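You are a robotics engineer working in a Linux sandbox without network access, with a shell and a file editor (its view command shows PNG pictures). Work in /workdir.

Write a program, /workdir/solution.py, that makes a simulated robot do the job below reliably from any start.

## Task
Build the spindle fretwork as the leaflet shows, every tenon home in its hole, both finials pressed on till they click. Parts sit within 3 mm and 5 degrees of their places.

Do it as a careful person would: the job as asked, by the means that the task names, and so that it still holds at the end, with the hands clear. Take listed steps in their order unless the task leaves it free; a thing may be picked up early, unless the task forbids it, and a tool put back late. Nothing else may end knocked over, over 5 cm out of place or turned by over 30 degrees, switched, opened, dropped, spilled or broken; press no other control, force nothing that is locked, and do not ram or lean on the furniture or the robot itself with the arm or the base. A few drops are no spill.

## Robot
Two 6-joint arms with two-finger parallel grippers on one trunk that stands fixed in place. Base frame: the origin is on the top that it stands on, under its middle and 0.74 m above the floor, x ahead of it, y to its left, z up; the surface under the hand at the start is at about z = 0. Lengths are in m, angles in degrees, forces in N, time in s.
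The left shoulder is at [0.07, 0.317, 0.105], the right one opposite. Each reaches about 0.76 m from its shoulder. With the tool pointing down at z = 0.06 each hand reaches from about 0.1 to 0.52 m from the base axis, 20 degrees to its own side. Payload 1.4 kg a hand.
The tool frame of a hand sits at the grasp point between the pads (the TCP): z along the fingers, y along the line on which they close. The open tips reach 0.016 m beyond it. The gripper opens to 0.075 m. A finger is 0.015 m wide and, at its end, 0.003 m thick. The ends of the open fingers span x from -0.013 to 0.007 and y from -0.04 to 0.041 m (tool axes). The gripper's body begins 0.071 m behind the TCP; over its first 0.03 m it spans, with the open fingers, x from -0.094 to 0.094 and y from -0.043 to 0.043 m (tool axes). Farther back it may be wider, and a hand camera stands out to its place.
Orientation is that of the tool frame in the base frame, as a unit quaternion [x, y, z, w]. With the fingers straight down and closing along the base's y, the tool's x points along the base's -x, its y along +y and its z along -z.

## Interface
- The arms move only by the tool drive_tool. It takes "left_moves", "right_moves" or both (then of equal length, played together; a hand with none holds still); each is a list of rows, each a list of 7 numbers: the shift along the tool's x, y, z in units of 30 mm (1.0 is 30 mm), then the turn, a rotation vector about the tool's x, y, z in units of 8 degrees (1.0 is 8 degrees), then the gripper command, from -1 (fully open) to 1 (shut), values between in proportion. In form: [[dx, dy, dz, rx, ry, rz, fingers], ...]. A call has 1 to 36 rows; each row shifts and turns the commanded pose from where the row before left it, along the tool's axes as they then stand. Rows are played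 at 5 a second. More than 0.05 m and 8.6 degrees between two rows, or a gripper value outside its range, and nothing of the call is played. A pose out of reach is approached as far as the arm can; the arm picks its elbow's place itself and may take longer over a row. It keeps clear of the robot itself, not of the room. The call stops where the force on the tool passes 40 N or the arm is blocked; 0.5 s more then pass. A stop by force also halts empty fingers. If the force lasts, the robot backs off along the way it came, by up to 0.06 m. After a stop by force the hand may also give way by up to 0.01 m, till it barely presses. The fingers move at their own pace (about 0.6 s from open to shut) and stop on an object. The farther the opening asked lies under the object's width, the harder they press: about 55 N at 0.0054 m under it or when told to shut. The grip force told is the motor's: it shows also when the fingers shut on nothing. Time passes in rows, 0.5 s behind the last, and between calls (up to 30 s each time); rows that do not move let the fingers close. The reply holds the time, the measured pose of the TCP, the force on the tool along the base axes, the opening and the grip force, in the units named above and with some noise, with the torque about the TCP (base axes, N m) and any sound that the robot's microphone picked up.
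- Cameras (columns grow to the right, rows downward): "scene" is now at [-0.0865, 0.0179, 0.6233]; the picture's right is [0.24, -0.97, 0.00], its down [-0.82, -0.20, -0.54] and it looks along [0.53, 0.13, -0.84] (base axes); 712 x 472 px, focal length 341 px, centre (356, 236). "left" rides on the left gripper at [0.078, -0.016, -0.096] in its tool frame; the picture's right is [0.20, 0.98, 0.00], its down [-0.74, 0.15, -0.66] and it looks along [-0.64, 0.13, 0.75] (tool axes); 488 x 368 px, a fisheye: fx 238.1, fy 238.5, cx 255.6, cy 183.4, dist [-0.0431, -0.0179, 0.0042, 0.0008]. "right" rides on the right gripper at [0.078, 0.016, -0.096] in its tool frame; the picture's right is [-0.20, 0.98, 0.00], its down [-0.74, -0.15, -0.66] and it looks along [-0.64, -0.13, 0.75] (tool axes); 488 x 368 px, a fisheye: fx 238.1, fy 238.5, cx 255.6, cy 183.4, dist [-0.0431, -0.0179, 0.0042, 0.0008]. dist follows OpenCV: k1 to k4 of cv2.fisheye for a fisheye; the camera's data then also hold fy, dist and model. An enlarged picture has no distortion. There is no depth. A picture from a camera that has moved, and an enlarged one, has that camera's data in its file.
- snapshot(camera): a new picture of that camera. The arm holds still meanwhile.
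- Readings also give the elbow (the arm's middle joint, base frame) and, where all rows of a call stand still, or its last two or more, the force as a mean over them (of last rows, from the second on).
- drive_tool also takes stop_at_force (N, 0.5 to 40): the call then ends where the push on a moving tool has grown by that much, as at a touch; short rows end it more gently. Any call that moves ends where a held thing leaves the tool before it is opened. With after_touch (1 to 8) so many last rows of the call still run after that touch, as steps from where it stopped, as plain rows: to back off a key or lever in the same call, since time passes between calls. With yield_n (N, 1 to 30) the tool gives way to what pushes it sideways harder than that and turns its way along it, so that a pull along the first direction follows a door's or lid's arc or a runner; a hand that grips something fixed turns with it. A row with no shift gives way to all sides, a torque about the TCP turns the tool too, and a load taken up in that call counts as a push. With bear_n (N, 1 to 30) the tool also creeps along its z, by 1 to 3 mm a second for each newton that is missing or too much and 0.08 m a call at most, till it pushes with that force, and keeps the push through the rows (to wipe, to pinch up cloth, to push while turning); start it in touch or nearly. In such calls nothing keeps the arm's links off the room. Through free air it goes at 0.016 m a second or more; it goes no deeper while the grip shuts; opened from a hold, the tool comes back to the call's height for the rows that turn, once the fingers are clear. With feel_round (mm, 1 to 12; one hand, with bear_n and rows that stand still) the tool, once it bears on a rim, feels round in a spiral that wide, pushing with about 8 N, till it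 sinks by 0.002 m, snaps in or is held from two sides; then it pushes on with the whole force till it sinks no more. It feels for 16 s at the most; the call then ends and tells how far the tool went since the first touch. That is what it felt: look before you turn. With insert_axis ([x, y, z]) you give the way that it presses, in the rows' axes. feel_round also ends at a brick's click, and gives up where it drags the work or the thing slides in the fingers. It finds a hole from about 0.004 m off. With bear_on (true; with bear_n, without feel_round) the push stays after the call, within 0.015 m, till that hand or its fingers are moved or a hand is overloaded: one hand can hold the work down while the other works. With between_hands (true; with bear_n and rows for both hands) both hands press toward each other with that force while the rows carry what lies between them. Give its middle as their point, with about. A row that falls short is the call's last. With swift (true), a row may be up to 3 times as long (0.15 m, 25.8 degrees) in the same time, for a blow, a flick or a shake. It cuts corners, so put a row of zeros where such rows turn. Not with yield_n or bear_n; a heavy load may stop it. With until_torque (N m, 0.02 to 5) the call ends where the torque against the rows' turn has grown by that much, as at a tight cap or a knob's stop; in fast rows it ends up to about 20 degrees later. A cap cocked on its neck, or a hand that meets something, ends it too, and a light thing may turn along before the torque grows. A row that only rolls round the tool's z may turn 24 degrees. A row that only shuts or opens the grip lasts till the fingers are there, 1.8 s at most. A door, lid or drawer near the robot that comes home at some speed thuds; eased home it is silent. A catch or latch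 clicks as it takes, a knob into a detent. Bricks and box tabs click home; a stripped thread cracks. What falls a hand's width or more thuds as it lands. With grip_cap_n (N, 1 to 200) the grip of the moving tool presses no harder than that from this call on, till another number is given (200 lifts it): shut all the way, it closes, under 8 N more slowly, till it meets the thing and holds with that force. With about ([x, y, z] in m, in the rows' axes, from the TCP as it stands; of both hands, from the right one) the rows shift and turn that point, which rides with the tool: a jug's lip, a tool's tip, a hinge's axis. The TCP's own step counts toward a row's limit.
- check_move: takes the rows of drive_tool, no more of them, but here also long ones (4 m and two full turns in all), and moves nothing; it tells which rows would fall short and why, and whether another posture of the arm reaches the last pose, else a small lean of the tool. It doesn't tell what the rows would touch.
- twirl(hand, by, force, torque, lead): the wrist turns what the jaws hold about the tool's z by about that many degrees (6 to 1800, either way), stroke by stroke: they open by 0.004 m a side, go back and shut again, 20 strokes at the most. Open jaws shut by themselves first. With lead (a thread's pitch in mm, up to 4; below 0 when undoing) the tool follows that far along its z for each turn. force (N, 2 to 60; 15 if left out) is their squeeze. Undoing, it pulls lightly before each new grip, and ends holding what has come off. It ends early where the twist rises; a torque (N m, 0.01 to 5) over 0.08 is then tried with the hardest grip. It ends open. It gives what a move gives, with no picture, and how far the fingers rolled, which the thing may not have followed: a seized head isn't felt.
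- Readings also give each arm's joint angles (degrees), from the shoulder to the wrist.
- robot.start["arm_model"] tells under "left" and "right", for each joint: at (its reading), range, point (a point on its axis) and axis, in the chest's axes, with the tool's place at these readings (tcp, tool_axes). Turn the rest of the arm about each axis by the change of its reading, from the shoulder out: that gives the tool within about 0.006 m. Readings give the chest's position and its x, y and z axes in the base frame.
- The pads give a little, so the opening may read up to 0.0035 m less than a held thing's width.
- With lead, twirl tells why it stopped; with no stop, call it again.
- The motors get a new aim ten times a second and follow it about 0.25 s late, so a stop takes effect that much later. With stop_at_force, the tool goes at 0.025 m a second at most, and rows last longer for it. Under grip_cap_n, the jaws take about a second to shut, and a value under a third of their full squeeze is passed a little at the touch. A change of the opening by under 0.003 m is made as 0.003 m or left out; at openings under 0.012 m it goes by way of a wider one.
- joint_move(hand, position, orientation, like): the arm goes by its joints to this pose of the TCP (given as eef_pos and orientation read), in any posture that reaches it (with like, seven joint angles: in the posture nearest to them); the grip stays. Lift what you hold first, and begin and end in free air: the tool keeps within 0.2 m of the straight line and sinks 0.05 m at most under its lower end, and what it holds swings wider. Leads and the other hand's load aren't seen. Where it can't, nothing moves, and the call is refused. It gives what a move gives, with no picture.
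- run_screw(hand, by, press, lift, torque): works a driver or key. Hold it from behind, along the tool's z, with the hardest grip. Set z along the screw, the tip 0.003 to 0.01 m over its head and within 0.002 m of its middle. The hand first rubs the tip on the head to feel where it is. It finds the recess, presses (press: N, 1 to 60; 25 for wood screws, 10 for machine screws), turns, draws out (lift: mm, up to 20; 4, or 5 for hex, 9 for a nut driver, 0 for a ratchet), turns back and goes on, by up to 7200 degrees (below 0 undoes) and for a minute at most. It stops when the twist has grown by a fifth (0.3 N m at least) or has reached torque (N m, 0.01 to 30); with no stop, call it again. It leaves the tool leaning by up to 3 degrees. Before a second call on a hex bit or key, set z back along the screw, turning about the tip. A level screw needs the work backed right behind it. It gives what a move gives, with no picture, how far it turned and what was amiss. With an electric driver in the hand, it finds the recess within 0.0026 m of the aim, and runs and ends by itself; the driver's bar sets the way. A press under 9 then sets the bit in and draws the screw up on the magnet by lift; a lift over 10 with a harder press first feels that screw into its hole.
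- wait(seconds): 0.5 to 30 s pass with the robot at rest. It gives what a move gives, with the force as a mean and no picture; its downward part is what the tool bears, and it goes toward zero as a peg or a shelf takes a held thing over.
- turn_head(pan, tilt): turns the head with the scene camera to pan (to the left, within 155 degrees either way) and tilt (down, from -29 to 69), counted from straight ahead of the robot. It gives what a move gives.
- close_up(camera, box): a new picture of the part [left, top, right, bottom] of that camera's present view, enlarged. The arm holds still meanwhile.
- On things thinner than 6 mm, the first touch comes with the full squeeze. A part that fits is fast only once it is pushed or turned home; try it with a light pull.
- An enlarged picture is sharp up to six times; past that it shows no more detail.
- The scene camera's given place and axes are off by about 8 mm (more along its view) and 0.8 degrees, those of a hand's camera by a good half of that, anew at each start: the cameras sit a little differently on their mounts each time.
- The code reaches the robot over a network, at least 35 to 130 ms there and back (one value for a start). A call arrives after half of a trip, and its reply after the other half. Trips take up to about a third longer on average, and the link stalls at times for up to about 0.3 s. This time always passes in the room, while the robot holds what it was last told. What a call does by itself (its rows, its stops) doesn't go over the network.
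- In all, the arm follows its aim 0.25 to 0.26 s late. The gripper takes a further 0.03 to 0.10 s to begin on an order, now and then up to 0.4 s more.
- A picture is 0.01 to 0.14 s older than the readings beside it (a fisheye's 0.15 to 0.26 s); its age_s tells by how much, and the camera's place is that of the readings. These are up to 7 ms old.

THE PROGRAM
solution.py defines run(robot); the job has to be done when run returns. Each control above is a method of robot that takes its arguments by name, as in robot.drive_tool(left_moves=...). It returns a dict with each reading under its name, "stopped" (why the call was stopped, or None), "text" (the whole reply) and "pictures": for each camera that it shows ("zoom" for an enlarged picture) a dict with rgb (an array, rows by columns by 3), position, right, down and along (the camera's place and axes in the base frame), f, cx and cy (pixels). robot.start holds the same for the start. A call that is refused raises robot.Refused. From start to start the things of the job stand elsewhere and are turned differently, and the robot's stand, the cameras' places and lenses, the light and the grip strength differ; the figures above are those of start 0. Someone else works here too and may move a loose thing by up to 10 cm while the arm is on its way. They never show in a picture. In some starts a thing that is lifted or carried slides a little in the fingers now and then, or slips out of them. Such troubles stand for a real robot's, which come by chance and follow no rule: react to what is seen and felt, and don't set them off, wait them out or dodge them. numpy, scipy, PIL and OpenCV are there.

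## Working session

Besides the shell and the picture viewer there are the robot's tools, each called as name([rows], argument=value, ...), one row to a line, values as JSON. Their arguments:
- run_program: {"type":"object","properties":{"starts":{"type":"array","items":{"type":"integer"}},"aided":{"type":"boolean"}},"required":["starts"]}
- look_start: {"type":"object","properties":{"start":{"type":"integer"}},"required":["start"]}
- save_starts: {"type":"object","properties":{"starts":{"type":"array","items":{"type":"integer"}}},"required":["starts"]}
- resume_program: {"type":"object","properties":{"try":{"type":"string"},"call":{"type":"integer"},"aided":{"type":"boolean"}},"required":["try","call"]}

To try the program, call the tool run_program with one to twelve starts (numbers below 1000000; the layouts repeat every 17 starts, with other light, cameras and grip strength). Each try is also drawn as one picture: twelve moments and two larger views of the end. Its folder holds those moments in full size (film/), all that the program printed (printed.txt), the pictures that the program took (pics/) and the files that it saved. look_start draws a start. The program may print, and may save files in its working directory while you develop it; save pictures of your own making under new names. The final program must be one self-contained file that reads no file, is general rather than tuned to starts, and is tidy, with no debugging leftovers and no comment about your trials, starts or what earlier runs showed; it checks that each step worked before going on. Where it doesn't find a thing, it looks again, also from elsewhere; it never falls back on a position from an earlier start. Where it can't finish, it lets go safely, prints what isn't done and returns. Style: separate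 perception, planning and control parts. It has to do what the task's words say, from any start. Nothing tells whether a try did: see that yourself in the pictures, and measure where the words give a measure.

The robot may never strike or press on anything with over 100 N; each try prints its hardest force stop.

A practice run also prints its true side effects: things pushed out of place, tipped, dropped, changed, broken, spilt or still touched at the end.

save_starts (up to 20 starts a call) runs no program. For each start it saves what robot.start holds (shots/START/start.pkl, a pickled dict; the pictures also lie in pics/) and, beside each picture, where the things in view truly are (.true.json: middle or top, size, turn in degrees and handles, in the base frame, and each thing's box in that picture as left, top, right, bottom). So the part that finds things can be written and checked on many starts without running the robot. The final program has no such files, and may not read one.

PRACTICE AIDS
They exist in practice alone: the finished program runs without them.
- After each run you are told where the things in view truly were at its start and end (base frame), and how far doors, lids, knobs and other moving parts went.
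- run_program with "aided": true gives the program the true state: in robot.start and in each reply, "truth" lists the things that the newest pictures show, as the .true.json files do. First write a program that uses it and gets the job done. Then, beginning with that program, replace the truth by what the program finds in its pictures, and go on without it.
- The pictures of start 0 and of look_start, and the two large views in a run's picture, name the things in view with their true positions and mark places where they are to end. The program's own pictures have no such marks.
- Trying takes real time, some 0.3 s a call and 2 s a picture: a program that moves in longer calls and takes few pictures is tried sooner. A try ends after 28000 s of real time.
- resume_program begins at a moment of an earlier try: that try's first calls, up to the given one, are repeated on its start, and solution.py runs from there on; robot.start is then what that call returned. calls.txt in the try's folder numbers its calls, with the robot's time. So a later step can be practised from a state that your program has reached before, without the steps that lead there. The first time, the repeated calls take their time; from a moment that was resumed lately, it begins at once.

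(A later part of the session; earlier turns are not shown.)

```bash
cd /workdir; ls; wc -l src/*.py exp/*.py
```

```text
__pycache__
exp
pics
runs
shots
solution.py
src
start0
   315 src/a_geometry.py
   117 src/b_arm.py
   184 src/c1_align.py
   234 src/c2_belief.py
    75 src/c3_eyes.py
   218 src/d_plan.py
   117 src/e_control.py
   134 src/f_job.py
    99 exp/base.py
     1 exp/blob.py
    13 exp/cal0.py
    22 exp/common.py
    87 exp/dev.py
    24 exp/dry.py
    22 exp/e1.py
    17 exp/e10.py
    21 exp/e11.py
    14 exp/e12.py
    13 exp/e13.py
    23 exp/e14.py
    18 exp/e15.py
    17 exp/e16.py
    15 exp/e17.py
    22 exp/e18.py
    35 exp/e2.py
    20 exp/e3.py
    32 exp/e4.py
    33 exp/e5.py
    14 exp/f3.py
    39 exp/f3b.py
    21 exp/f4.py
    24 exp/f5.py
    53 exp/f6.py
    20 exp/f7.py
    17 exp/f8.py
    15 exp/lib.py
    13 exp/mont.py
    11 exp/rect.py
    19 exp/t1.py
    23 exp/t2.py
    18 exp/t3.py
    16 exp/t4.py
    21 exp/t5.py
    23 exp/truthworld.py
    78 exp/vis.py
  2367 total
```

```bash
cd /workdir; cat src/a_geometry.py src/b_arm.py
```

```text
"""Builds the spindle fretwork: posts, spindles, dowels, balls, top rail, finials.

Parts of this file: geometry, arm model, perception, planning, control, the job.
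Lengths are in metres and angles in radians unless a name says otherwise.
Poses are 4 x 4 matrices; small changes of pose are (shift, rotation vector).
"""
import functools
import itertools

import cv2
import numpy as np
from scipy.spatial import ConvexHull
from scipy.spatial.distance import cdist
from scipy.spatial.transform import Rotation

# ======================================================================================
# Geometry
# ======================================================================================

MM = 1e-3
DEG = np.pi / 180
UP = np.array([0.0, 0.0, 1.0])
OUTLINE, CREASE, RIM = range(3)


def unit(v):
    return v / (np.linalg.norm(v, axis=-1, keepdims=True) + 1e-12)


def heading(angle):
    return np.array([np.cos(angle), np.sin(angle), 0.0])


def rot_x(a):
    c, s = np.cos(a), np.sin(a)
    return np.array([[1, 0, 0], [0, c, -s], [0, s, c]])


def rot_y(a):
    c, s = np.cos(a), np.sin(a)
    return np.array([[c, 0, s], [0, 1, 0], [-s, 0, c]])


def rot_z(a):
    c, s = np.cos(a), np.sin(a)
    return np.array([[c, -s, 0], [s, c, 0], [0, 0, 1]])


def rot_exp(w):
    return cv2.Rodrigues(np.array(w, float))[0]


def rot_log(R):
    w = 0.5 * np.array([R[2, 1] - R[1, 2], R[0, 2] - R[2, 0], R[1, 0] - R[0, 1]])
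    sine, cosine = np.linalg.norm(w), (np.trace(R) - 1) / 2
    if cosine < -0.9:
        return Rotation.from_matrix(R).as_rotvec()
    return w if sine < 1e-9 else w * np.arctan2(sine, cosine) / sine


def angle_between(a, b):
    return np.arctan2(np.linalg.norm(np.cross(a, b)), np.dot(a, b))


def rot_onto(a, b):
    """The shortest turn that takes direction a to direction b."""
    axis = np.cross(a, b)
    if np.linalg.norm(axis) < 1e-9:
        axis = np.cross(a, [0.6, 0.8, 0.0]) + np.cross(a, [0.0, 0.0, 0.1])
    return rot_exp(unit(axis) * angle_between(a, b))


def pose(R=None, p=None):
    T = np.eye(4)
    if R is not None:
        T[:3, :3] = R
    if p is not None:
        T[:3, 3] = p
    return T


def inverse(T):
    return pose(T[:3, :3].T, -T[:3, :3].T @ T[:3, 3])


def carry(T, points):
    return np.asarray(points, float) @ T[:3, :3].T + T[:3, 3]


def pose_exp(change):
    return pose(rot_exp(change[3:]), change[:3])


def pose_log(T):
    return np.r_[T[:3, 3], rot_log(T[:3, :3])]


def shifted(T, shift):
    return pose(T[:3, :3], T[:3, 3] + shift)


def blend(A, B, t):
    turn = rot_log(A[:3, :3].T @ B[:3, :3])
    return pose(A[:3, :3] @ rot_exp(t * turn), (1 - t) * A[:3, 3] + t * B[:3, 3])


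def spread(shift, turn):
    """Covariance of a pose from its deviations in mm and degrees (one or three of each)."""
    return np.diag(np.r_[np.ones(3) * shift * MM, np.ones(3) * turn * DEG] ** 2)


def respread(cov, T):
    """Covariance of pose F @ T, given that of pose F."""
    R, p = T[:3, :3], T[:3, 3]
    A = np.zeros((6, 6))
    A[:3, :3] = A[3:, 3:] = R.T
    A[:3, 3:] = R.T @ np.cross(np.eye(3), p).T
    return A @ cov @ A.T


class Turned:
    """A solid of revolution about z. The profile (radius, height; mm) runs counter-clockwise."""

    CELL = 0.25 * MM
    BORDER = 25 * MM

    def __init__(self, profile):
        self.profile = np.array(profile, float) * MM
        self.steps = np.diff(self.profile, axis=0)
        self.normals = unit(self.steps[:, ::-1] * [1, -1])
        self.radius = self.profile[:, 0].max()
        self.low, self.high = self.profile[:, 1].min(), self.profile[:, 1].max()
        self.middle = np.array([0, 0, (self.low + self.high) / 2])
        self.reach = np.hypot(self.radius, (self.high - self.low) / 2)
        self.field = self._distance_field()

    def _distance_field(self):
        r, h = np.meshgrid(np.arange(0, self.radius + self.BORDER, self.CELL),
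                           np.arange(self.low - self.BORDER, self.high + self.BORDER, self.CELL))
        nearest, inside = np.full(r.shape, np.inf), np.zeros(r.shape, bool)
        for (r0, h0), (dr, dh) in zip(self.profile, self.steps):
            t = np.clip(((r - r0) * dr + (h - h0) * dh) / (dr * dr + dh * dh), 0, 1)
            nearest = np.minimum(nearest, np.hypot(r - r0 - t * dr, h - h0 - t * dh))
            if dh:
                inside ^= ((h0 > h) != (h0 + dh > h)) & (r < r0 + (h - h0) * dr / dh)
        return np.where(inside, -nearest, nearest)

    def distance(self, points):
        r = np.hypot(points[..., 0], points[..., 1]) / self.CELL
        h = (points[..., 2] - self.low + self.BORDER) / self.CELL
        col = np.clip(np.rint(r), 0, self.field.shape[1] - 1)
        row = np.clip(np.rint(h), 0, self.field.shape[0] - 1)
        return self.field[row.astype(int), col.astype(int)] + 0.8 * self.CELL * np.hypot(r - col, h - row)

    def hides(self, eye, points, margin):
        """Which points have their line of sight to the eye cut by this solid, grown by margin."""
        ray, size = eye - points, self.radius + max(margin, 0)
        a = (ray[:, :2] ** 2).sum(1) + 1e-12
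        mid = -(ray[:, :2] * points[:, :2]).sum(1) / a
        half = np.sqrt(np.maximum(mid ** 2 - ((points[:, :2] ** 2).sum(1) - size ** 2) / a, 0))
        ends = (np.array([self.low - margin, self.high + margin]) - points[:, 2:]) / (ray[:, 2:] + 1e-12)
        first = np.maximum(np.maximum(mid - half, ends.min(1)), 2 * max(margin, 0) / np.linalg.norm(ray, axis=1))
        last = np.minimum(np.minimum(mid + half, ends.max(1)), 1)
        hit = last > first
        t = first[hit, None] + (last - first)[hit, None] * np.linspace(0.02, 0.98, 20)
        hit[hit] = self.distance(points[hit, None] + t[..., None] * ray[hit, None]).min(1, initial=1) < margin
        return hit

    def contour(self, eye, step):
        """Edge points seen from the eye: (points, tangents, outward directions, kinds)."""
        away, bearing = max(np.hypot(eye[0], eye[1]), 1e-6), np.arctan2(eye[1], eye[0])
        count, ring = len(self.steps), np.allclose(self.profile[0], self.profile[-1])
        pieces = []

        def spin(rh, angles):
            return np.c_[rh[..., 0] * np.cos(angles), rh[..., 0] * np.sin(angles), rh[..., 1] + 0 * angles]

        for i, (start, run, normal) in enumerate(zip(self.profile, self.steps, self.normals)):
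            if normal[0] > 0.05:
                cosine = (normal @ start - normal[1] * eye[2]) / (normal[0] * away)
                n = max(1, round(np.linalg.norm(run) / step))
                for side in (-1, 1) if abs(cosine) < 0.97 else ():
                    angles = np.full(n, bearing + side * np.arccos(cosine))
                    along = start + run * ((np.arange(n) + 0.5) / n)[:, None]
                    pieces.append((spin(along, angles), spin(run, angles), spin(normal, angles), np.full(n, OUTLINE)))
            if i == 0 and not ring:
                continue
            before = self.normals[(i - 1) % count]
            bend = np.arctan2(before[0] * normal[1] - before[1] * normal[0], before @ normal)
            n = max(12, round(2 * np.pi * start[0] / step))
            angles = (np.arange(n) + 0.5) * 2 * np.pi / n
            sight = np.c_[away * np.cos(angles) - start[0], np.full(n, eye[2] - start[1])]
            facing = sight @ np.array([before, normal]).T > 0
            bore = min(before[0], normal[0]) < -0.95
            outline = (facing[:, 0] != facing[:, 1]) & (bend > 0)
            crease = facing.all(1) & (bend > 0) & (bore or bend > 60 * DEG)
            keep = outline | crease
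            angles = angles[keep] + bearing
            outward = np.array([-1.0, 0.0]) if bore else before + normal
            kinds = np.where(bore, RIM, np.where(outline[keep], OUTLINE, CREASE))
            pieces.append((spin(start, angles), spin(np.array([1.0, 0.0]), angles + np.pi / 2),
                           spin(outward, angles), kinds))
        pieces = [np.concatenate(column) for column in zip(*pieces)]
        seen = ~self.hides(eye, pieces[0], -0.3 * MM)
        return [column[seen] for column in pieces]

    def spheres(self):
        """Balls (x, y, z, radius) that stand in for the solid in clearance checks."""
        heights = np.linspace(self.low + 4 * MM, self.high - 4 * MM, max(2, int((self.high - self.low) / (8 * MM))))
        probes = np.c_[np.full(len(heights), self.radius), 0 * heights, heights]
        return np.c_[probes * UP, self.radius - np.maximum(self.distance(probes), 0)]


class Convex:
    """The convex hull of some corners."""

    def __init__(self, corners):
        self.corners = np.array(corners, float)
        self.faces = np.unique(ConvexHull(self.corners).equations.round(7), axis=0)
        self.middle = (self.corners.min(0) + self.corners.max(0)) / 2
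        self.reach = np.linalg.norm(self.corners - self.middle, axis=1).max()

    def distance(self, points):
        return (points @ self.faces[:, :3].T + self.faces[:, 3]).max(-1)

    def hides(self, eye, points, margin):
        ray = eye - points
        height = points @ self.faces[:, :3].T + self.faces[:, 3] - margin
        slope = ray @ self.faces[:, :3].T + 1e-12
        t = -height / slope
        first = np.maximum(np.where(slope < 0, t, 0).max(1), 4 * max(margin, 0) / np.linalg.norm(ray, axis=1))
        return np.minimum(np.where(slope > 0, t, 1).min(1), 1) > first


class Bar(Convex):
    """A block, long in x, with its origin under its middle and a row of holes in its top."""

    def __init__(self, size, holes=(), bore=0.0):
        self.size = np.array(size, float) * MM
        self.half = self.size / 2
        self.holes = np.array([[x * MM, 0, self.size[2]] for x in holes]).reshape(-1, 3)
        self.bore = bore * MM
        super().__init__(np.array(list(itertools.product((-1, 1), (-1, 1), (0, 2)))) * self.half)

    def distance(self, points):
        beyond = np.abs(points - self.middle) - self.half
        return np.linalg.norm(np.maximum(beyond, 0), axis=-1) + np.minimum(beyond.max(-1), 0)

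    def contour(self, eye, step):
        axes, sight, pieces = np.eye(3), eye - self.middle, []
        for a, sb, sc in itertools.product(range(3), (-1, 1), (-1, 1)):
            b, c = (a + 1) % 3, (a + 2) % 3
            facing = int(sb * sight[b] > self.half[b]) + int(sc * sight[c] > self.half[c])
            if facing:
                n = max(4, round(self.size[a] / step / (2 if a == 0 else 1)))
                outward = sb * axes[b] + sc * axes[c]
                along = ((np.arange(n) + 0.5) / n * 2 - 1)[:, None] * axes[a]
                pieces.append((self.middle + (along + outward) * self.half, np.tile(axes[a], (n, 1)),
                               np.tile(outward, (n, 1)), np.full(n, OUTLINE if facing == 1 else CREASE)))
        n = max(12, round(2 * np.pi * self.bore / step))
        spokes = np.array([heading(a) for a in np.arange(n) * 2 * np.pi / n])
        for hole in self.holes if sight[2] > self.half[2] else ():
            pieces.append((hole + self.bore * spokes, np.cross(UP, spokes), -spokes, np.full(n, RIM)))
        return [np.concatenate(column) for column in zip(*pieces)]

    def spheres(self):
        r = self.half[2]
        grid = itertools.product(np.linspace(r - self.half[0], self.half[0] - r, 25), (r - self.half[1], 0, self.half[1] - r))
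        return np.array([[x, y, r, r] for x, y in grid])


class Cloud:
    """A set of balls (x, y, z, radius)."""

    def __init__(self, balls):
        self.balls = np.asarray(balls, float)
        self.middle = self.balls[:, :3].mean(0)
        self.reach = (np.linalg.norm(self.balls[:, :3] - self.middle, axis=1) + self.balls[:, 3]).max()

    def distance(self, points):
        return (cdist(points, self.balls[:, :3]) - self.balls[:, 3]).min(1)

    def hides(self, eye, points, margin):
        rays, centres = unit(points - eye), self.balls[:, :3] - eye
        along = rays @ centres.T
        near = (centres ** 2).sum(1) - along ** 2 < (self.balls[:, 3] + margin) ** 2
        return (near & (along > 0) & (along < np.linalg.norm(points - eye, axis=1)[:, None])).any(1)


# The kit. Rods have their origin at the lower shoulder, balls in the middle, finials at the mouth.
TENON = [(0, -19), (3.3, -19), (5, -16), (5, 0)]
TIP = [(5, 138), (2.6, 143), (0, 143)]


def dowel_shape(collar):
    return Turned(TENON + [(8.8, 0), (8.8, 8.2), (6.5, 13.7), (6.5, collar - 6), (9.5, collar - 2), (9.5, collar),
                           (5, collar)] + TIP)


SHAPES = {
    "post": Turned(TENON + [(14, 0), (14, 26), (9, 33.4), (12.4, 50), (12.4, 80), (9, 97), (14, 104.2), (14, 130),
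                            (4.7, 130), (4.7, 155), (2.4, 160), (0, 160)]),
    "spindle": Turned(TENON + [(8.6, 0), (8.8, 12.3), (6, 18.3), (11.5, 40), (6, 87.7), (9, 96.6), (7, 103.8), (7, 129),
                               (5, 129)] + TIP),
    "low dowel": dowel_shape(30),
    "high dowel": dowel_shape(72),
    "ball": Turned([(5.3, -11.5), (6.8, -13)] + [(15 * np.cos(a), 15 * np.sin(a)) for a in np.linspace(-60, 60, 11) * DEG]
                   + [(6.8, 13), (5.3, 11.5), (5.3, -11.5)]),
    "finial": Turned([(0, 14), (5.2, 14), (5.2, 1), (6.2, 0), (12, 0), (12, 12.3), (8, 16), (12, 24.4), (9, 33.7), (1.2, 41),
                      (0, 41)]),
    "bottom rail": Bar((350, 70, 24), range(-150, 151, 50), 5.3),
    "top rail": Bar((350, 40, 18), range(-150, 151, 50), 5.5),
    "rack": Bar((260, 60, 26), (-99, -33, 33, 99), 5.3),
}
RODS = ("post", "spindle", "low dowel", "high dowel")


# ======================================================================================
# The arm's build
# ======================================================================================

SIDES = {"left": 1.0, "right": -1.0}
LOWEST = np.array([-148, -88, 2, -88, -88, -118]) * DEG
HIGHEST = np.array([148, 118, 175, 88, 88, 118]) * DEG
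SHOULDER, UPPER_ARM, FOREARM, WRIST, TCP = np.array(
    [(20, 0, 0), (0, 0, 264), (-60, 0, 245), (0, 0, 74), (44, 0, 166.3)]) * MM
JOINTS = [(np.zeros(3), 2), (SHOULDER, 1), (UPPER_ARM, 1), (FOREARM, 1), (WRIST, 0), (np.zeros(3), 2)]
STIFFNESS = np.array([80, 80, 80, 5, 5, 5])
WIDEST_GAP = 75 * MM


def arm_foot(side):
    return np.array([0.06, 0.3 * SIDES[side], 0.105])


def link_poses(side, joints):
    """The frames behind each of the six joints and the tool's frame, for one or many postures."""
    cosines, sines = np.cos(joints), np.sin(joints)
    frames = [pose(p=arm_foot(side))]
    for k, (offset, axis) in enumerate(JOINTS):
        a, b = (axis + 1) % 3, (axis + 2) % 3
        step = np.zeros(cosines.shape[:-1] + (4, 4))
        step[..., axis, axis] = step[..., 3, 3] = 1
        step[..., a, a] = step[..., b, b] = cosines[..., k]
        step[..., a, b], step[..., b, a], step[..., :3, 3] = -sines[..., k], sines[..., k], offset
        frames.append(frames[-1] @ step)
    return frames[1:] + [frames[-1] @ pose(p=TCP)]


def tool_pose(side, joints):
    return link_poses(side, joints)[-1]


def joints_for(side, T):
    """The posture that brings the tool to pose T, or None if that is too far away."""
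    wrist = T[:3, 3] - T[:3, :3] @ TCP - arm_foot(side)
    yaw = np.arctan2(wrist[1], wrist[0])
    R = rot_z(-yaw) @ T[:3, :3]
    swing, pitch = -np.arcsin(np.clip(R[1, 2], -1, 1)), np.arctan2(R[0, 2], R[2, 2])
    pitch += 2 * np.pi if pitch < -np.pi / 2 else 0
    rest = rot_x(-swing) @ rot_y(-pitch) @ R
    out = np.hypot(wrist[0], wrist[1]) - SHOULDER[0] - WRIST[2] * np.sin(pitch)
    high = wrist[2] - WRIST[2] * np.cos(pitch)
    upper, fore = UPPER_ARM[2], np.linalg.norm(FOREARM)
    cosine = (out ** 2 + high ** 2 - upper ** 2 - fore ** 2) / (2 * upper * fore)
    if abs(cosine) > 1:
        return None
    bend = np.arccos(cosine)
    lean = np.arctan2(out, high) - np.arctan2(fore * np.sin(bend), upper + fore * cosine)
    elbow = bend + np.arctan2(-FOREARM[0], FOREARM[2])
    return np.array([yaw, lean, elbow, pitch - lean - elbow, swing, np.arctan2(rest[1, 0], rest[0, 0])])


def joint_room(side, joints):
    """How far (radians) postures stay from the joints' stops, a straight elbow and the arm's own axis."""
    wrist = link_poses(side, joints)[4][..., :2, 3] - arm_foot(side)[:2]
    outward = wrist[..., 0] * np.cos(joints[..., 0]) + wrist[..., 1] * np.sin(joints[..., 0])
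    stops = np.minimum(joints - LOWEST, HIGHEST - joints).min(-1)
    return np.minimum(stops, np.minimum((joints[..., 2] - 28 * DEG) / 2, (outward - 0.06) / 0.2))


def joint_levers(side, joints):
    """The torque on each joint for each component of a force at the TCP and a torque about it."""
    frames = link_poses(side, joints)
    axes = np.array([frame[:3, axis] for frame, (_, axis) in zip(frames, JOINTS)])
    return np.c_[np.cross(axes, frames[-1][:3, 3] - np.array(frames[:6])[:, :3, 3]), axes]


def string_of_balls(start, end, count):
    return np.linspace(start, end, count) * MM


LINK_BALLS = {
    0: string_of_balls((0, 0, -70, 48), (20, 0, 0, 55), 3),
    1: string_of_balls((0, 0, 40, 45), (0, 0, 264, 48), 7),
    2: string_of_balls((-45, 0, 20, 45), (-60, 0, 245, 40), 8),
    3: np.r_[string_of_balls((-35, 0, 35, 36), (-35, 0, 74, 36), 2), string_of_balls((-70, 0, 74, 34), (0, 0, 74, 36), 2)],
}
POLE = Cloud(string_of_balls((0, 0, 0, 50), (0, 0, 600, 45), 16))

# A finger in rows from tip to root: z, least x, greatest x, thickness (mm, tool frame).
FINGER = np.array([(16, -4, 2, 3), (0, -14, 4, 4), (-16, -34, 5, 6), (-62, -94, 8, 21)], float)


def finger_hulls(gap):
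    """Both fingers as convex pieces in the tool's frame."""
    return [Convex([(x * MM, sign * (gap / 2 + y * MM), z * MM)
                    for z, least, most, thick in rows for x in (least, most) for y in (0, thick)])
            for sign in (-1, 1) for rows in (FINGER[:3], FINGER[2:])]


@functools.lru_cache(maxsize=None)
def hand_balls(side, gap_mm):
    """Balls that stand in for the hand, in the tool's frame; the camera and its stalk come last."""
    balls = []
    for z in (14.5, 9, 3, -4, -12, -21, -31, -42, -54):
        least, most, thick = (np.interp(-z, -FINGER[:, 0], FINGER[:, k]) for k in (1, 2, 3))
        across = np.linspace(least + thick / 2, most - thick / 2, 2 + int((most - least) / max(thick, 8)))
        balls += [(x, sign * (gap_mm + thick) / 2, z, thick / 2) for x in across for sign in (-1, 1)]
    half = max(32, gap_mm / 2 + 14)
    balls += [(x, y, -79, 16) for x in np.linspace(-80, -7, 4) for y in np.linspace(-half, half, 5)]
    balls += [(-44, 0, z, 33) for z in (-105, -130)]
    balls += list(np.linspace((-5, 0, -123, 8), (88, -16 * SIDES[side], -106, 8), 9)) + [(88, -16 * SIDES[side], -106, 18)]
    return np.array(balls) * MM


def arm_balls(side, joints, gap, load=()):
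    """Centres (postures by balls by 3) and radii for the whole arm; load holds further balls in the tool's frame."""
    frames = link_poses(side, np.atleast_2d(joints))
    groups = {**LINK_BALLS, 6: np.r_[hand_balls(side, round(gap / MM)), np.reshape(load, (-1, 4))]}
    centres = [balls[:, :3] @ frames[k][:, :3, :3].transpose(0, 2, 1) + frames[k][:, None, :3, 3] for k, balls in groups.items()]
    return np.concatenate(centres, 1), np.concatenate([balls[:, 3] for balls in groups.values()])
```

```bash
cd /workdir; cat src/c1_align.py src/c2_belief.py
```

```text
# ======================================================================================
# Perception: laying a shape over a picture
# ======================================================================================

def woodness(rgb):
    """How much redder than grey each colour is: near 0 on the table, 0.3 to 0.6 on wood."""
    return (2 * rgb[..., 0] - rgb[..., 1] - rgb[..., 2]) / (rgb.sum(-1) + 12)


def is_wood(redness):
    return np.clip((redness - 0.08) / 0.12, 0, 1)


class View:
    """A distortion-free picture. Points handed to it are in its camera's frame."""

    def __init__(self, picture, balance=(1.0, 1.0, 1.0)):
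        self.told = camera_pose(picture)
        self.focal, self.centre = picture["f"], np.array([picture["cx"], picture["cy"]])
        self.size = np.array(picture["rgb"].shape[1::-1])
        self.rgb = cv2.GaussianBlur(picture["rgb"].astype(np.float32), (0, 0), 0.9) * np.float32(balance)
        red, green, blue = cv2.split(self.rgb)
        self.colour = cv2.merge([(red + green + blue) / 3, 1.2 * (red - blue), 1.2 * (red - green)])
        self.traits = cv2.merge([np.log(self.colour[..., 0] + 10), woodness(self.rgb)])

    def project(self, points):
        return points[..., :2] / np.maximum(points[..., 2:], 5 * MM) * self.focal + self.centre

    def holds(self, pixels, border=3):
        return ((pixels > border) & (pixels < self.size - 1 - border)).all(-1)

    @staticmethod
    def read(image, pixels):
        return cv2.remap(image, pixels.astype(np.float32), None, cv2.INTER_LINEAR, borderMode=cv2.BORDER_REPLICATE)

    def edge_likeness(self, pixels, normals, kinds, across):
        """From 0 to 1: how well the colours on both sides of each pixel suit an edge of that kind."""
        inner, outer = self.read(self.traits, pixels - across * normals), self.read(self.traits, pixels + across * normals)
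        darker, redder = inner[..., 0] - outer[..., 0], inner[..., 1] - outer[..., 1]
        contrast = np.tanh(np.hypot(darker / 0.25, redder / 0.15))
        parting = np.clip(redder / 0.15, 0, 1)
        likeness = np.where(kinds == OUTLINE, contrast * (0.6 + 0.4 * parting), 0.6 * contrast * (1 - 0.7 * parting))
        likeness = np.where(kinds == RIM, np.tanh(np.maximum(darker, 0) / 0.35), likeness)
        return likeness * is_wood(inner[..., 1])


def camera_pose(picture):
    u, _, v = np.linalg.svd(np.c_[picture["right"], picture["down"], picture["along"]])
    return pose(u @ v, picture["position"])


class Trace:
    """The edges that a shape at pose T should show in a view; screens are (shape, pose) that may hide it."""

    def __init__(self, view, shape, T, screens=(), pitch=5.0):
        self.view, self.T = view, T
        eye = inverse(T)[:3, 3]
        self.scale = view.focal / max(np.linalg.norm(eye - shape.middle), 0.06)
        points, tangents, outward, kinds = shape.contour(eye, max(pitch / self.scale, shape.reach / 120))
        seen = carry(T, points)
        keep = (seen[:, 2] > 0.02) & view.holds(view.project(seen))
        self.share = keep.mean() if len(keep) else 0.0
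        for screen, place in screens:
            back = inverse(place)
            keep[keep] = ~screen.hides(back[:3, 3], carry(back, seen[keep]), 1.2 * MM)
        self.open_share = keep.mean() if len(keep) else 0.0
        self.points, self.kinds, seen = points[keep], kinds[keep], seen[keep]
        self.pixels = view.project(seen)
        along = unit(view.project(seen + 1e-4 * tangents[keep] @ T[:3, :3].T) - self.pixels)
        out = view.project(seen + 1e-4 * outward[keep] @ T[:3, :3].T) - self.pixels
        self.normals = along[:, ::-1] * [1, -1]
        self.normals *= np.where((self.normals * out).sum(1) < 0, -1, 1)[:, None]
        pull = np.c_[self.normals, -(self.normals * seen[:, :2]).sum(1) / seen[:, 2]] * view.focal / seen[:, 2:] @ T[:3, :3]
        self.slopes = np.c_[pull, np.cross(self.points, pull)]

    def __len__(self):
        return len(self.points)

    def likeness(self, poses, across, most=140):
        """Mean edge likeness of these edge points for each of many poses."""
        pick = slice(None, None, 1 + len(self) // most)
        scores = []
        for part in np.array_split(poses, 1 + len(poses) // 4000):
            pixels = self.view.project(self.points[pick] @ part[:, :3, :3].transpose(0, 2, 1) + part[:, None, :3, 3])
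            score = self.view.edge_likeness(pixels, self.normals[pick], self.kinds[pick], across)
            scores.append(np.where(self.view.holds(pixels, 0), score, 0.2).mean(1))
        return np.concatenate(scores)

    def find_edges(self, leeway):
        """For each edge point, the offset (pixels, outward) of the best edge near it and a weight."""
        view, rows = self.view, np.arange(len(self))
        t = np.arange(-int(2.5 * leeway) - 3, int(2.5 * leeway) + 4)
        normals = self.normals[:, None]
        line, side = self.pixels[:, None] + normals * t[:, None], normals[..., ::-1] * [1.5, -1.5]
        colours = sum(view.read(view.colour, line + k * side) for k in (-1, 0, 1))
        steep = np.linalg.norm(colours[:, 2:] - colours[:, :-2], axis=2)
        peaks = (steep[:, 1:-1] >= steep[:, 2:]) & (steep[:, 1:-1] > steep[:, :-2])
        sharp = np.tanh(steep[:, 1:-1] / (colours[:, 2:-2, 0] + 40) / 0.1)
        merit = peaks * sharp * view.edge_likeness(line[:, 2:-2], normals, self.kinds[:, None], 2.5 + view.focal / 2500)
        best = (merit * np.exp(-0.5 * (t[2:-2] / leeway) ** 2)).argmax(1)
        a, b, c = (steep[rows, best + k] for k in range(3))
        return t[best + 2] + np.clip(0.5 * (a - c) / np.minimum(a - 2 * b + c, -1e-6), -1, 1), np.tanh(merit[rows, best] / 0.3)


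class Fit:
    """A shape's pose T in a view, with what the edges alone say about its change from the anchor pose."""

    def __init__(self, T, anchor=None, information=None, pull=None, quality=0.0, edges=0, surprise=0.0, open_share=0.0):
        self.T, self.anchor, self.information, self.pull = T, anchor, information, pull
        self.quality, self.edges, self.surprise, self.open_share = quality, edges, surprise, open_share

    @property
    def merit(self):
        return self.quality - 0.004 * self.surprise


def many_poses(T, changes):
    poses = np.tile(np.eye(4), (len(changes), 1, 1))
    poses[:, :3, :3], poses[:, :3, 3] = Rotation.from_rotvec(changes[:, 3:]).as_matrix(), changes[:, :3]
    return T @ poses


def search(trace, cov):
    """Likely poses around the traced one, by a random search that narrows; also the leeway left (pixels)."""
    values, vectors = np.linalg.eigh(cov)
    root = vectors * np.sqrt(np.maximum(values, 0))
    effect, mix = np.linalg.eigh(root.T @ trace.slopes.T @ trace.slopes @ root / len(trace))
    effect, modes = np.sqrt(np.maximum(effect, 1e-9)), root @ mix
    level = effect.max()
    if level < 2.5:
        return [trace.T], max(2.0, 1.5 * level)
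    rng = np.random.default_rng(0)
    kept, draws = np.zeros((1, 6)), int(np.clip(12 * np.prod(np.maximum(effect / 6, 1)), 400, 4000))
    while level > 1.5:
        noise = rng.normal(size=(draws, 6)) * np.minimum(1.3 * level / effect, 1.3) * (effect > 0.7)
        trial = np.r_[kept, kept[np.arange(draws) % len(kept)] + noise]
        across = float(np.clip(level / 2, 2, max(2, 3.5 * MM * trace.scale)))
        score = trace.likeness(many_poses(trace.T, trial @ modes.T), across) - 0.003 * (trial ** 2).sum(1)
        kept, level = [], level * 0.55
        for candidate in trial[np.argsort(-score)[:150]]:
            if len(kept) < 8 and all(np.linalg.norm((candidate - other) * effect) > 0.7 * level + 2 for other in kept):
                kept.append(candidate)
        kept, draws = np.array(kept), 500
    return list(many_poses(trace.T, kept[:3] @ modes.T)), 4.0


def refine(view, shape, expected, cov, T, screens, leeway):
    """Pulls the pose T onto the nearest edges, held by the expected pose and its covariance."""
    stiffness = np.zeros((7, 7))
    stiffness[:6, :6], stiffness[6, 6] = np.linalg.inv(cov + spread(0.01, 0.001)), 1 / 0.3 ** 2
    for leeway in (leeway, leeway, 0.7 * leeway + 0.5, 2.2, 1.8, 1.5):
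        trace = Trace(view, shape, T, screens)
        if len(trace) < 12:
            return Fit(T)
        offsets, merit = trace.find_edges(leeway)
        slopes = np.c_[trace.slopes, trace.kinds == OUTLINE]
        gone, step = np.r_[pose_log(inverse(expected) @ T), 0], np.zeros(7)
        noise = np.hypot(0.3, 0.06 * MM * trace.scale) * np.sqrt(max(1, len(trace) / 80))
        for _ in range(5):
            weights = merit / (1 + ((offsets - slopes @ step) / (0.45 * leeway)) ** 2) ** 1.5 / noise ** 2
            information = (slopes.T * weights) @ slopes
            step = np.linalg.solve(information + stiffness, (slopes.T * weights) @ offsets - stiffness @ gone)
        T = T @ pose_exp(step[:6])
    pull = (slopes.T * weights) @ offsets
    bias = information[:6, 6] / (information[6, 6] + stiffness[6, 6])
    telling = np.where(trace.kinds == CREASE, 0.2, 1.0)
    close = np.abs(offsets - slopes @ step) < 0.9 + 0.1 * MM * trace.scale
    total = (gone + step)[:6]
    return Fit(T, trace.T, information[:6, :6] - np.outer(bias, information[6, :6]), pull[:6] - bias * pull[6],
               np.average(close * merit, weights=telling), len(trace), total @ stiffness[:6, :6] @ total, trace.open_share)


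def align(view, shape, expected, cov, screens=()):
    """The best fit of a shape that is expected at some pose, give or take the covariance."""
    trace = Trace(view, shape, expected, screens)
    if len(trace) < 12:
        return Fit(expected)
    roam = cov.copy()
    if isinstance(shape, Turned):
        roam[5], roam[:, 5] = 0, 0
    starts, leeway = search(trace, roam)
    return max((refine(view, shape, expected, cov, T, screens, leeway) for T in starts), key=lambda fit: fit.merit)


# ======================================================================================
# Perception: what the program believes
# ======================================================================================

class Unknown:
    """Six numbers that are being estimated: a pose or a set of joint angles."""

    def __init__(self, value, first_row):
        self.value, self.rows = value, np.arange(first_row, first_row + 6)

    def nudged(self, change):
        return self.value + change if self.value.ndim == 1 else self.value @ pose_exp(change)


class Table:
    """The frame that everything else is counted from."""

    unknowns = ()

    @staticmethod
    def pose():
        return np.eye(4)


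TABLE = Table()


def relative(frame, other):
    """The pose of other as seen from frame."""
    return inverse(frame.pose()) @ other.pose()


class Belief:
    """One Kalman filter over the errors of arms and cameras and the places of all things."""

    def __init__(self):
        self.unknowns, self.cov = [], np.zeros((0, 0))

    def add(self, value, cov):
        self.unknowns.append(Unknown(value, len(self.cov)))
        self.cov = np.pad(self.cov, (0, 6))
        self.loosen(self.unknowns[-1], cov)
        return self.unknowns[-1]

    def loosen(self, unknown, cov):
        self.cov[np.ix_(unknown.rows, unknown.rows)] += cov

    def fade(self, unknown, share, cov):
        """Keeps only that share of what is known; the rest returns to the covariance given."""
        self.cov[unknown.rows] *= share
        self.cov[:, unknown.rows] *= share
        self.loosen(unknown, (1 - share ** 2) * cov)

    def linearise(self, frame, other):
        """The relative pose of two frames and how it changes with each unknown."""
        T, slopes = relative(frame, other), np.zeros((6, len(self.cov)))
        back = inverse(T)
        for unknown in set(frame.unknowns) ^ set(other.unknowns):
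            value = unknown.value
            for row, change in zip(unknown.rows, np.eye(6) * 1e-6):
                unknown.value = unknown.nudged(change)
                slopes[:, row] = pose_log(back @ relative(frame, other)) / 1e-6
                unknown.value = value
        return T, slopes

    def predict(self, frame, other):
        T, slopes = self.linearise(frame, other)
        return T, slopes @ self.cov @ slopes.T

    def fuse(self, frame, other, anchor, information, pull):
        """Takes in a measurement of the relative pose, given as information and pull about the anchor pose."""
        before, total = [unknown.value for unknown in self.unknowns], np.zeros(len(self.cov))
        for _ in range(3):
            T, slopes = self.linearise(frame, other)
            gain = self.cov @ slopes.T @ np.linalg.inv(np.eye(6) + information @ slopes @ self.cov @ slopes.T)
            total = gain @ (pull - information @ (pose_log(inverse(anchor) @ T) - slopes @ total))
            for unknown, value in zip(self.unknowns, before):
                unknown.value = value
                unknown.value = unknown.nudged(total[unknown.rows])
        self.cov -= gain @ information @ slopes @ self.cov
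        self.cov = (self.cov + self.cov.T) / 2

    def hand_over(self, thing, parent):
        """From now on the thing rides on another parent; it stays where it is."""
        thing.place.value, slopes = self.linearise(parent, thing)
        thing.parent = parent
        self.cov[thing.place.rows] = slopes @ self.cov
        self.cov[:, thing.place.rows] = self.cov @ slopes.T

    def set_down(self, thing, parent, place, cov):
        """Forgets where the thing was and takes it to be at that place on its parent."""
        thing.parent, thing.place.value = parent, place
        self.fade(thing.place, 0.0, cov)


class Thing:
    """A part or a rack, at some place on its parent: the table, another thing or a hand."""

    def __init__(self, belief, kind, parent, place, cov):
        self.kind, self.shape, self.parent = kind, SHAPES[kind], parent
        self.place = belief.add(place, cov)

    @property
    def unknowns(self):
        return self.parent.unknowns + (self.place,)

    def pose(self):
        return self.parent.pose() @ self.place.value

    def middle(self):
        return carry(self.pose(), self.shape.middle)

    def rides_on(self, frame):
        return self.parent is frame or isinstance(self.parent, Thing) and self.parent.rides_on(frame)


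class Arm:
    """Where a tool truly is: its readings, plus joint offsets, a shifted foot and a drift that comes with moving."""

    DRIFT = spread(1.0, 0.2)

    def __init__(self, belief, side, readings):
        self.belief, self.side, self.gap = belief, side, readings[side + "_finger_gap"]
        self.joints = joints_for(side, self.read_tool(readings))
        self.offsets = belief.add(np.zeros(6), np.eye(6) * (1.8 * DEG) ** 2)
        self.foot = belief.add(pose(p=arm_foot(side)), spread(1.0, 0.1))
        self.drift = belief.add(np.eye(4), self.DRIFT)
        self.unknowns = (self.offsets, self.foot, self.drift)

    def read_tool(self, readings):
        turn = Rotation.from_quat(readings[self.side + "_orientation"]).as_matrix()
        return pose(turn, readings[self.side + "_eef_pos"])

    def reading(self):
        return tool_pose(self.side, self.joints)

    def moved_to(self, reading):
        joints = joints_for(self.side, reading)
        if joints is not None:
            share = np.exp(-np.linalg.norm(joints - self.joints) / (45 * DEG))
            self.drift.value = blend(np.eye(4), self.drift.value, share)
            self.belief.fade(self.drift, share, self.DRIFT)
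            self.joints = joints

    def footing(self):
        return self.foot.value @ pose(p=-arm_foot(self.side))

    def pose(self):
        return self.footing() @ tool_pose(self.side, self.joints + self.offsets.value) @ self.drift.value

    def joints_at(self, T):
        """The joint readings at which the tool truly has pose T, or None."""
        joints = joints_for(self.side, inverse(self.footing()) @ T @ inverse(self.drift.value))
        return None if joints is None else joints - self.offsets.value

    def balls_at(self, joints, gap, load=()):
        centres, radii = arm_balls(self.side, joints + self.offsets.value, gap, load)
        return carry(self.footing(), centres), radii

    def body(self):
        centres, radii = self.balls_at(self.joints, self.gap)
        return Cloud(np.c_[centres[0], radii])


class Camera:
    """A camera on a hand, or the scene camera on the table's frame, a little off its told place."""

    def __init__(self, belief, name, picture, parent):
        self.name, self.parent, self.lens = name, parent, picture
        self.size = np.array(picture["rgb"].shape[1::-1])
        self.balance = np.ones(3)
        self.told = camera_pose(picture) if parent is TABLE else inverse(parent.reading()) @ camera_pose(picture)
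        self.mount = belief.add(self.told, spread((6, 6, 10), 0.6) if parent is TABLE else spread((3, 3, 5), 0.35))
        self.unknowns = parent.unknowns + (self.mount,)

    def pose(self):
        return self.parent.pose() @ self.mount.value

    def pixels(self, points):
        """Where points of the camera's frame lie in its plain picture."""
        lens, aside = self.lens, np.linalg.norm(points[..., :2], axis=-1, keepdims=True) + 1e-9
        angle = np.arctan2(aside, points[..., 2:])
        if lens.get("model") == "fisheye":
            angle = np.minimum(angle, 80 * DEG)
            out = angle * (1 + sum(k * angle ** (2 * n + 2) for n, k in enumerate(lens["dist"])))
        else:
            out = np.tan(np.minimum(angle, 85 * DEG))
        return points[..., :2] / aside * out * lens["f"] + [lens["cx"], lens["cy"]]

    def covers(self, points):
        pixels = self.pixels(points)
        ahead = points[..., 2] > np.cos(52 * DEG) * np.linalg.norm(points, axis=-1)
        return ((pixels > 2) & (pixels < self.size - 2)).all(-1) & ahead


class World:
    """The arms, the cameras, the things found so far and the clutter around them."""

    def __init__(self, start):
        self.belief, self.things, self.clutter = Belief(), [], None
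        self.arms = {side: Arm(self.belief, side, start) for side in SIDES}
        self.cameras = {name: Camera(self.belief, name, start["pictures"][name], self.arms.get(name, TABLE))
                        for name in ("scene", *SIDES)}

    def add(self, kind, parent, place, cov):
        self.things.append(Thing(self.belief, kind, parent, place, cov))
        return self.things[-1]

    def forget(self, thing):
        self.things = [other for other in self.things if other is not thing and not other.rides_on(thing)]

    def all_of(self, *kinds):
        return [thing for thing in self.things if thing.kind in kinds]

    def screens(self, camera, thing):
        """What may hide the thing from that camera: (shape, pose in the camera's frame)."""
        back = inverse(camera.pose())
        found = [(other.shape, back @ other.pose()) for other in self.things if other is not thing]
        for arm in self.arms.values():
            if arm is camera.parent:
                found += [(hull, back @ arm.pose()) for hull in finger_hulls(arm.gap)]
            else:
                found.append((arm.body(), back))
        if thing is None:
            return found
        target = carry(back, thing.middle())

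        def in_the_way(shape, T):
            middle = carry(T, shape.middle)
            along = np.clip(middle @ target / (target @ target), 0, 1)
            return np.linalg.norm(middle - along * target) < shape.reach + thing.shape.reach + 0.02
        return [screen for screen in found if in_the_way(*screen)]
```

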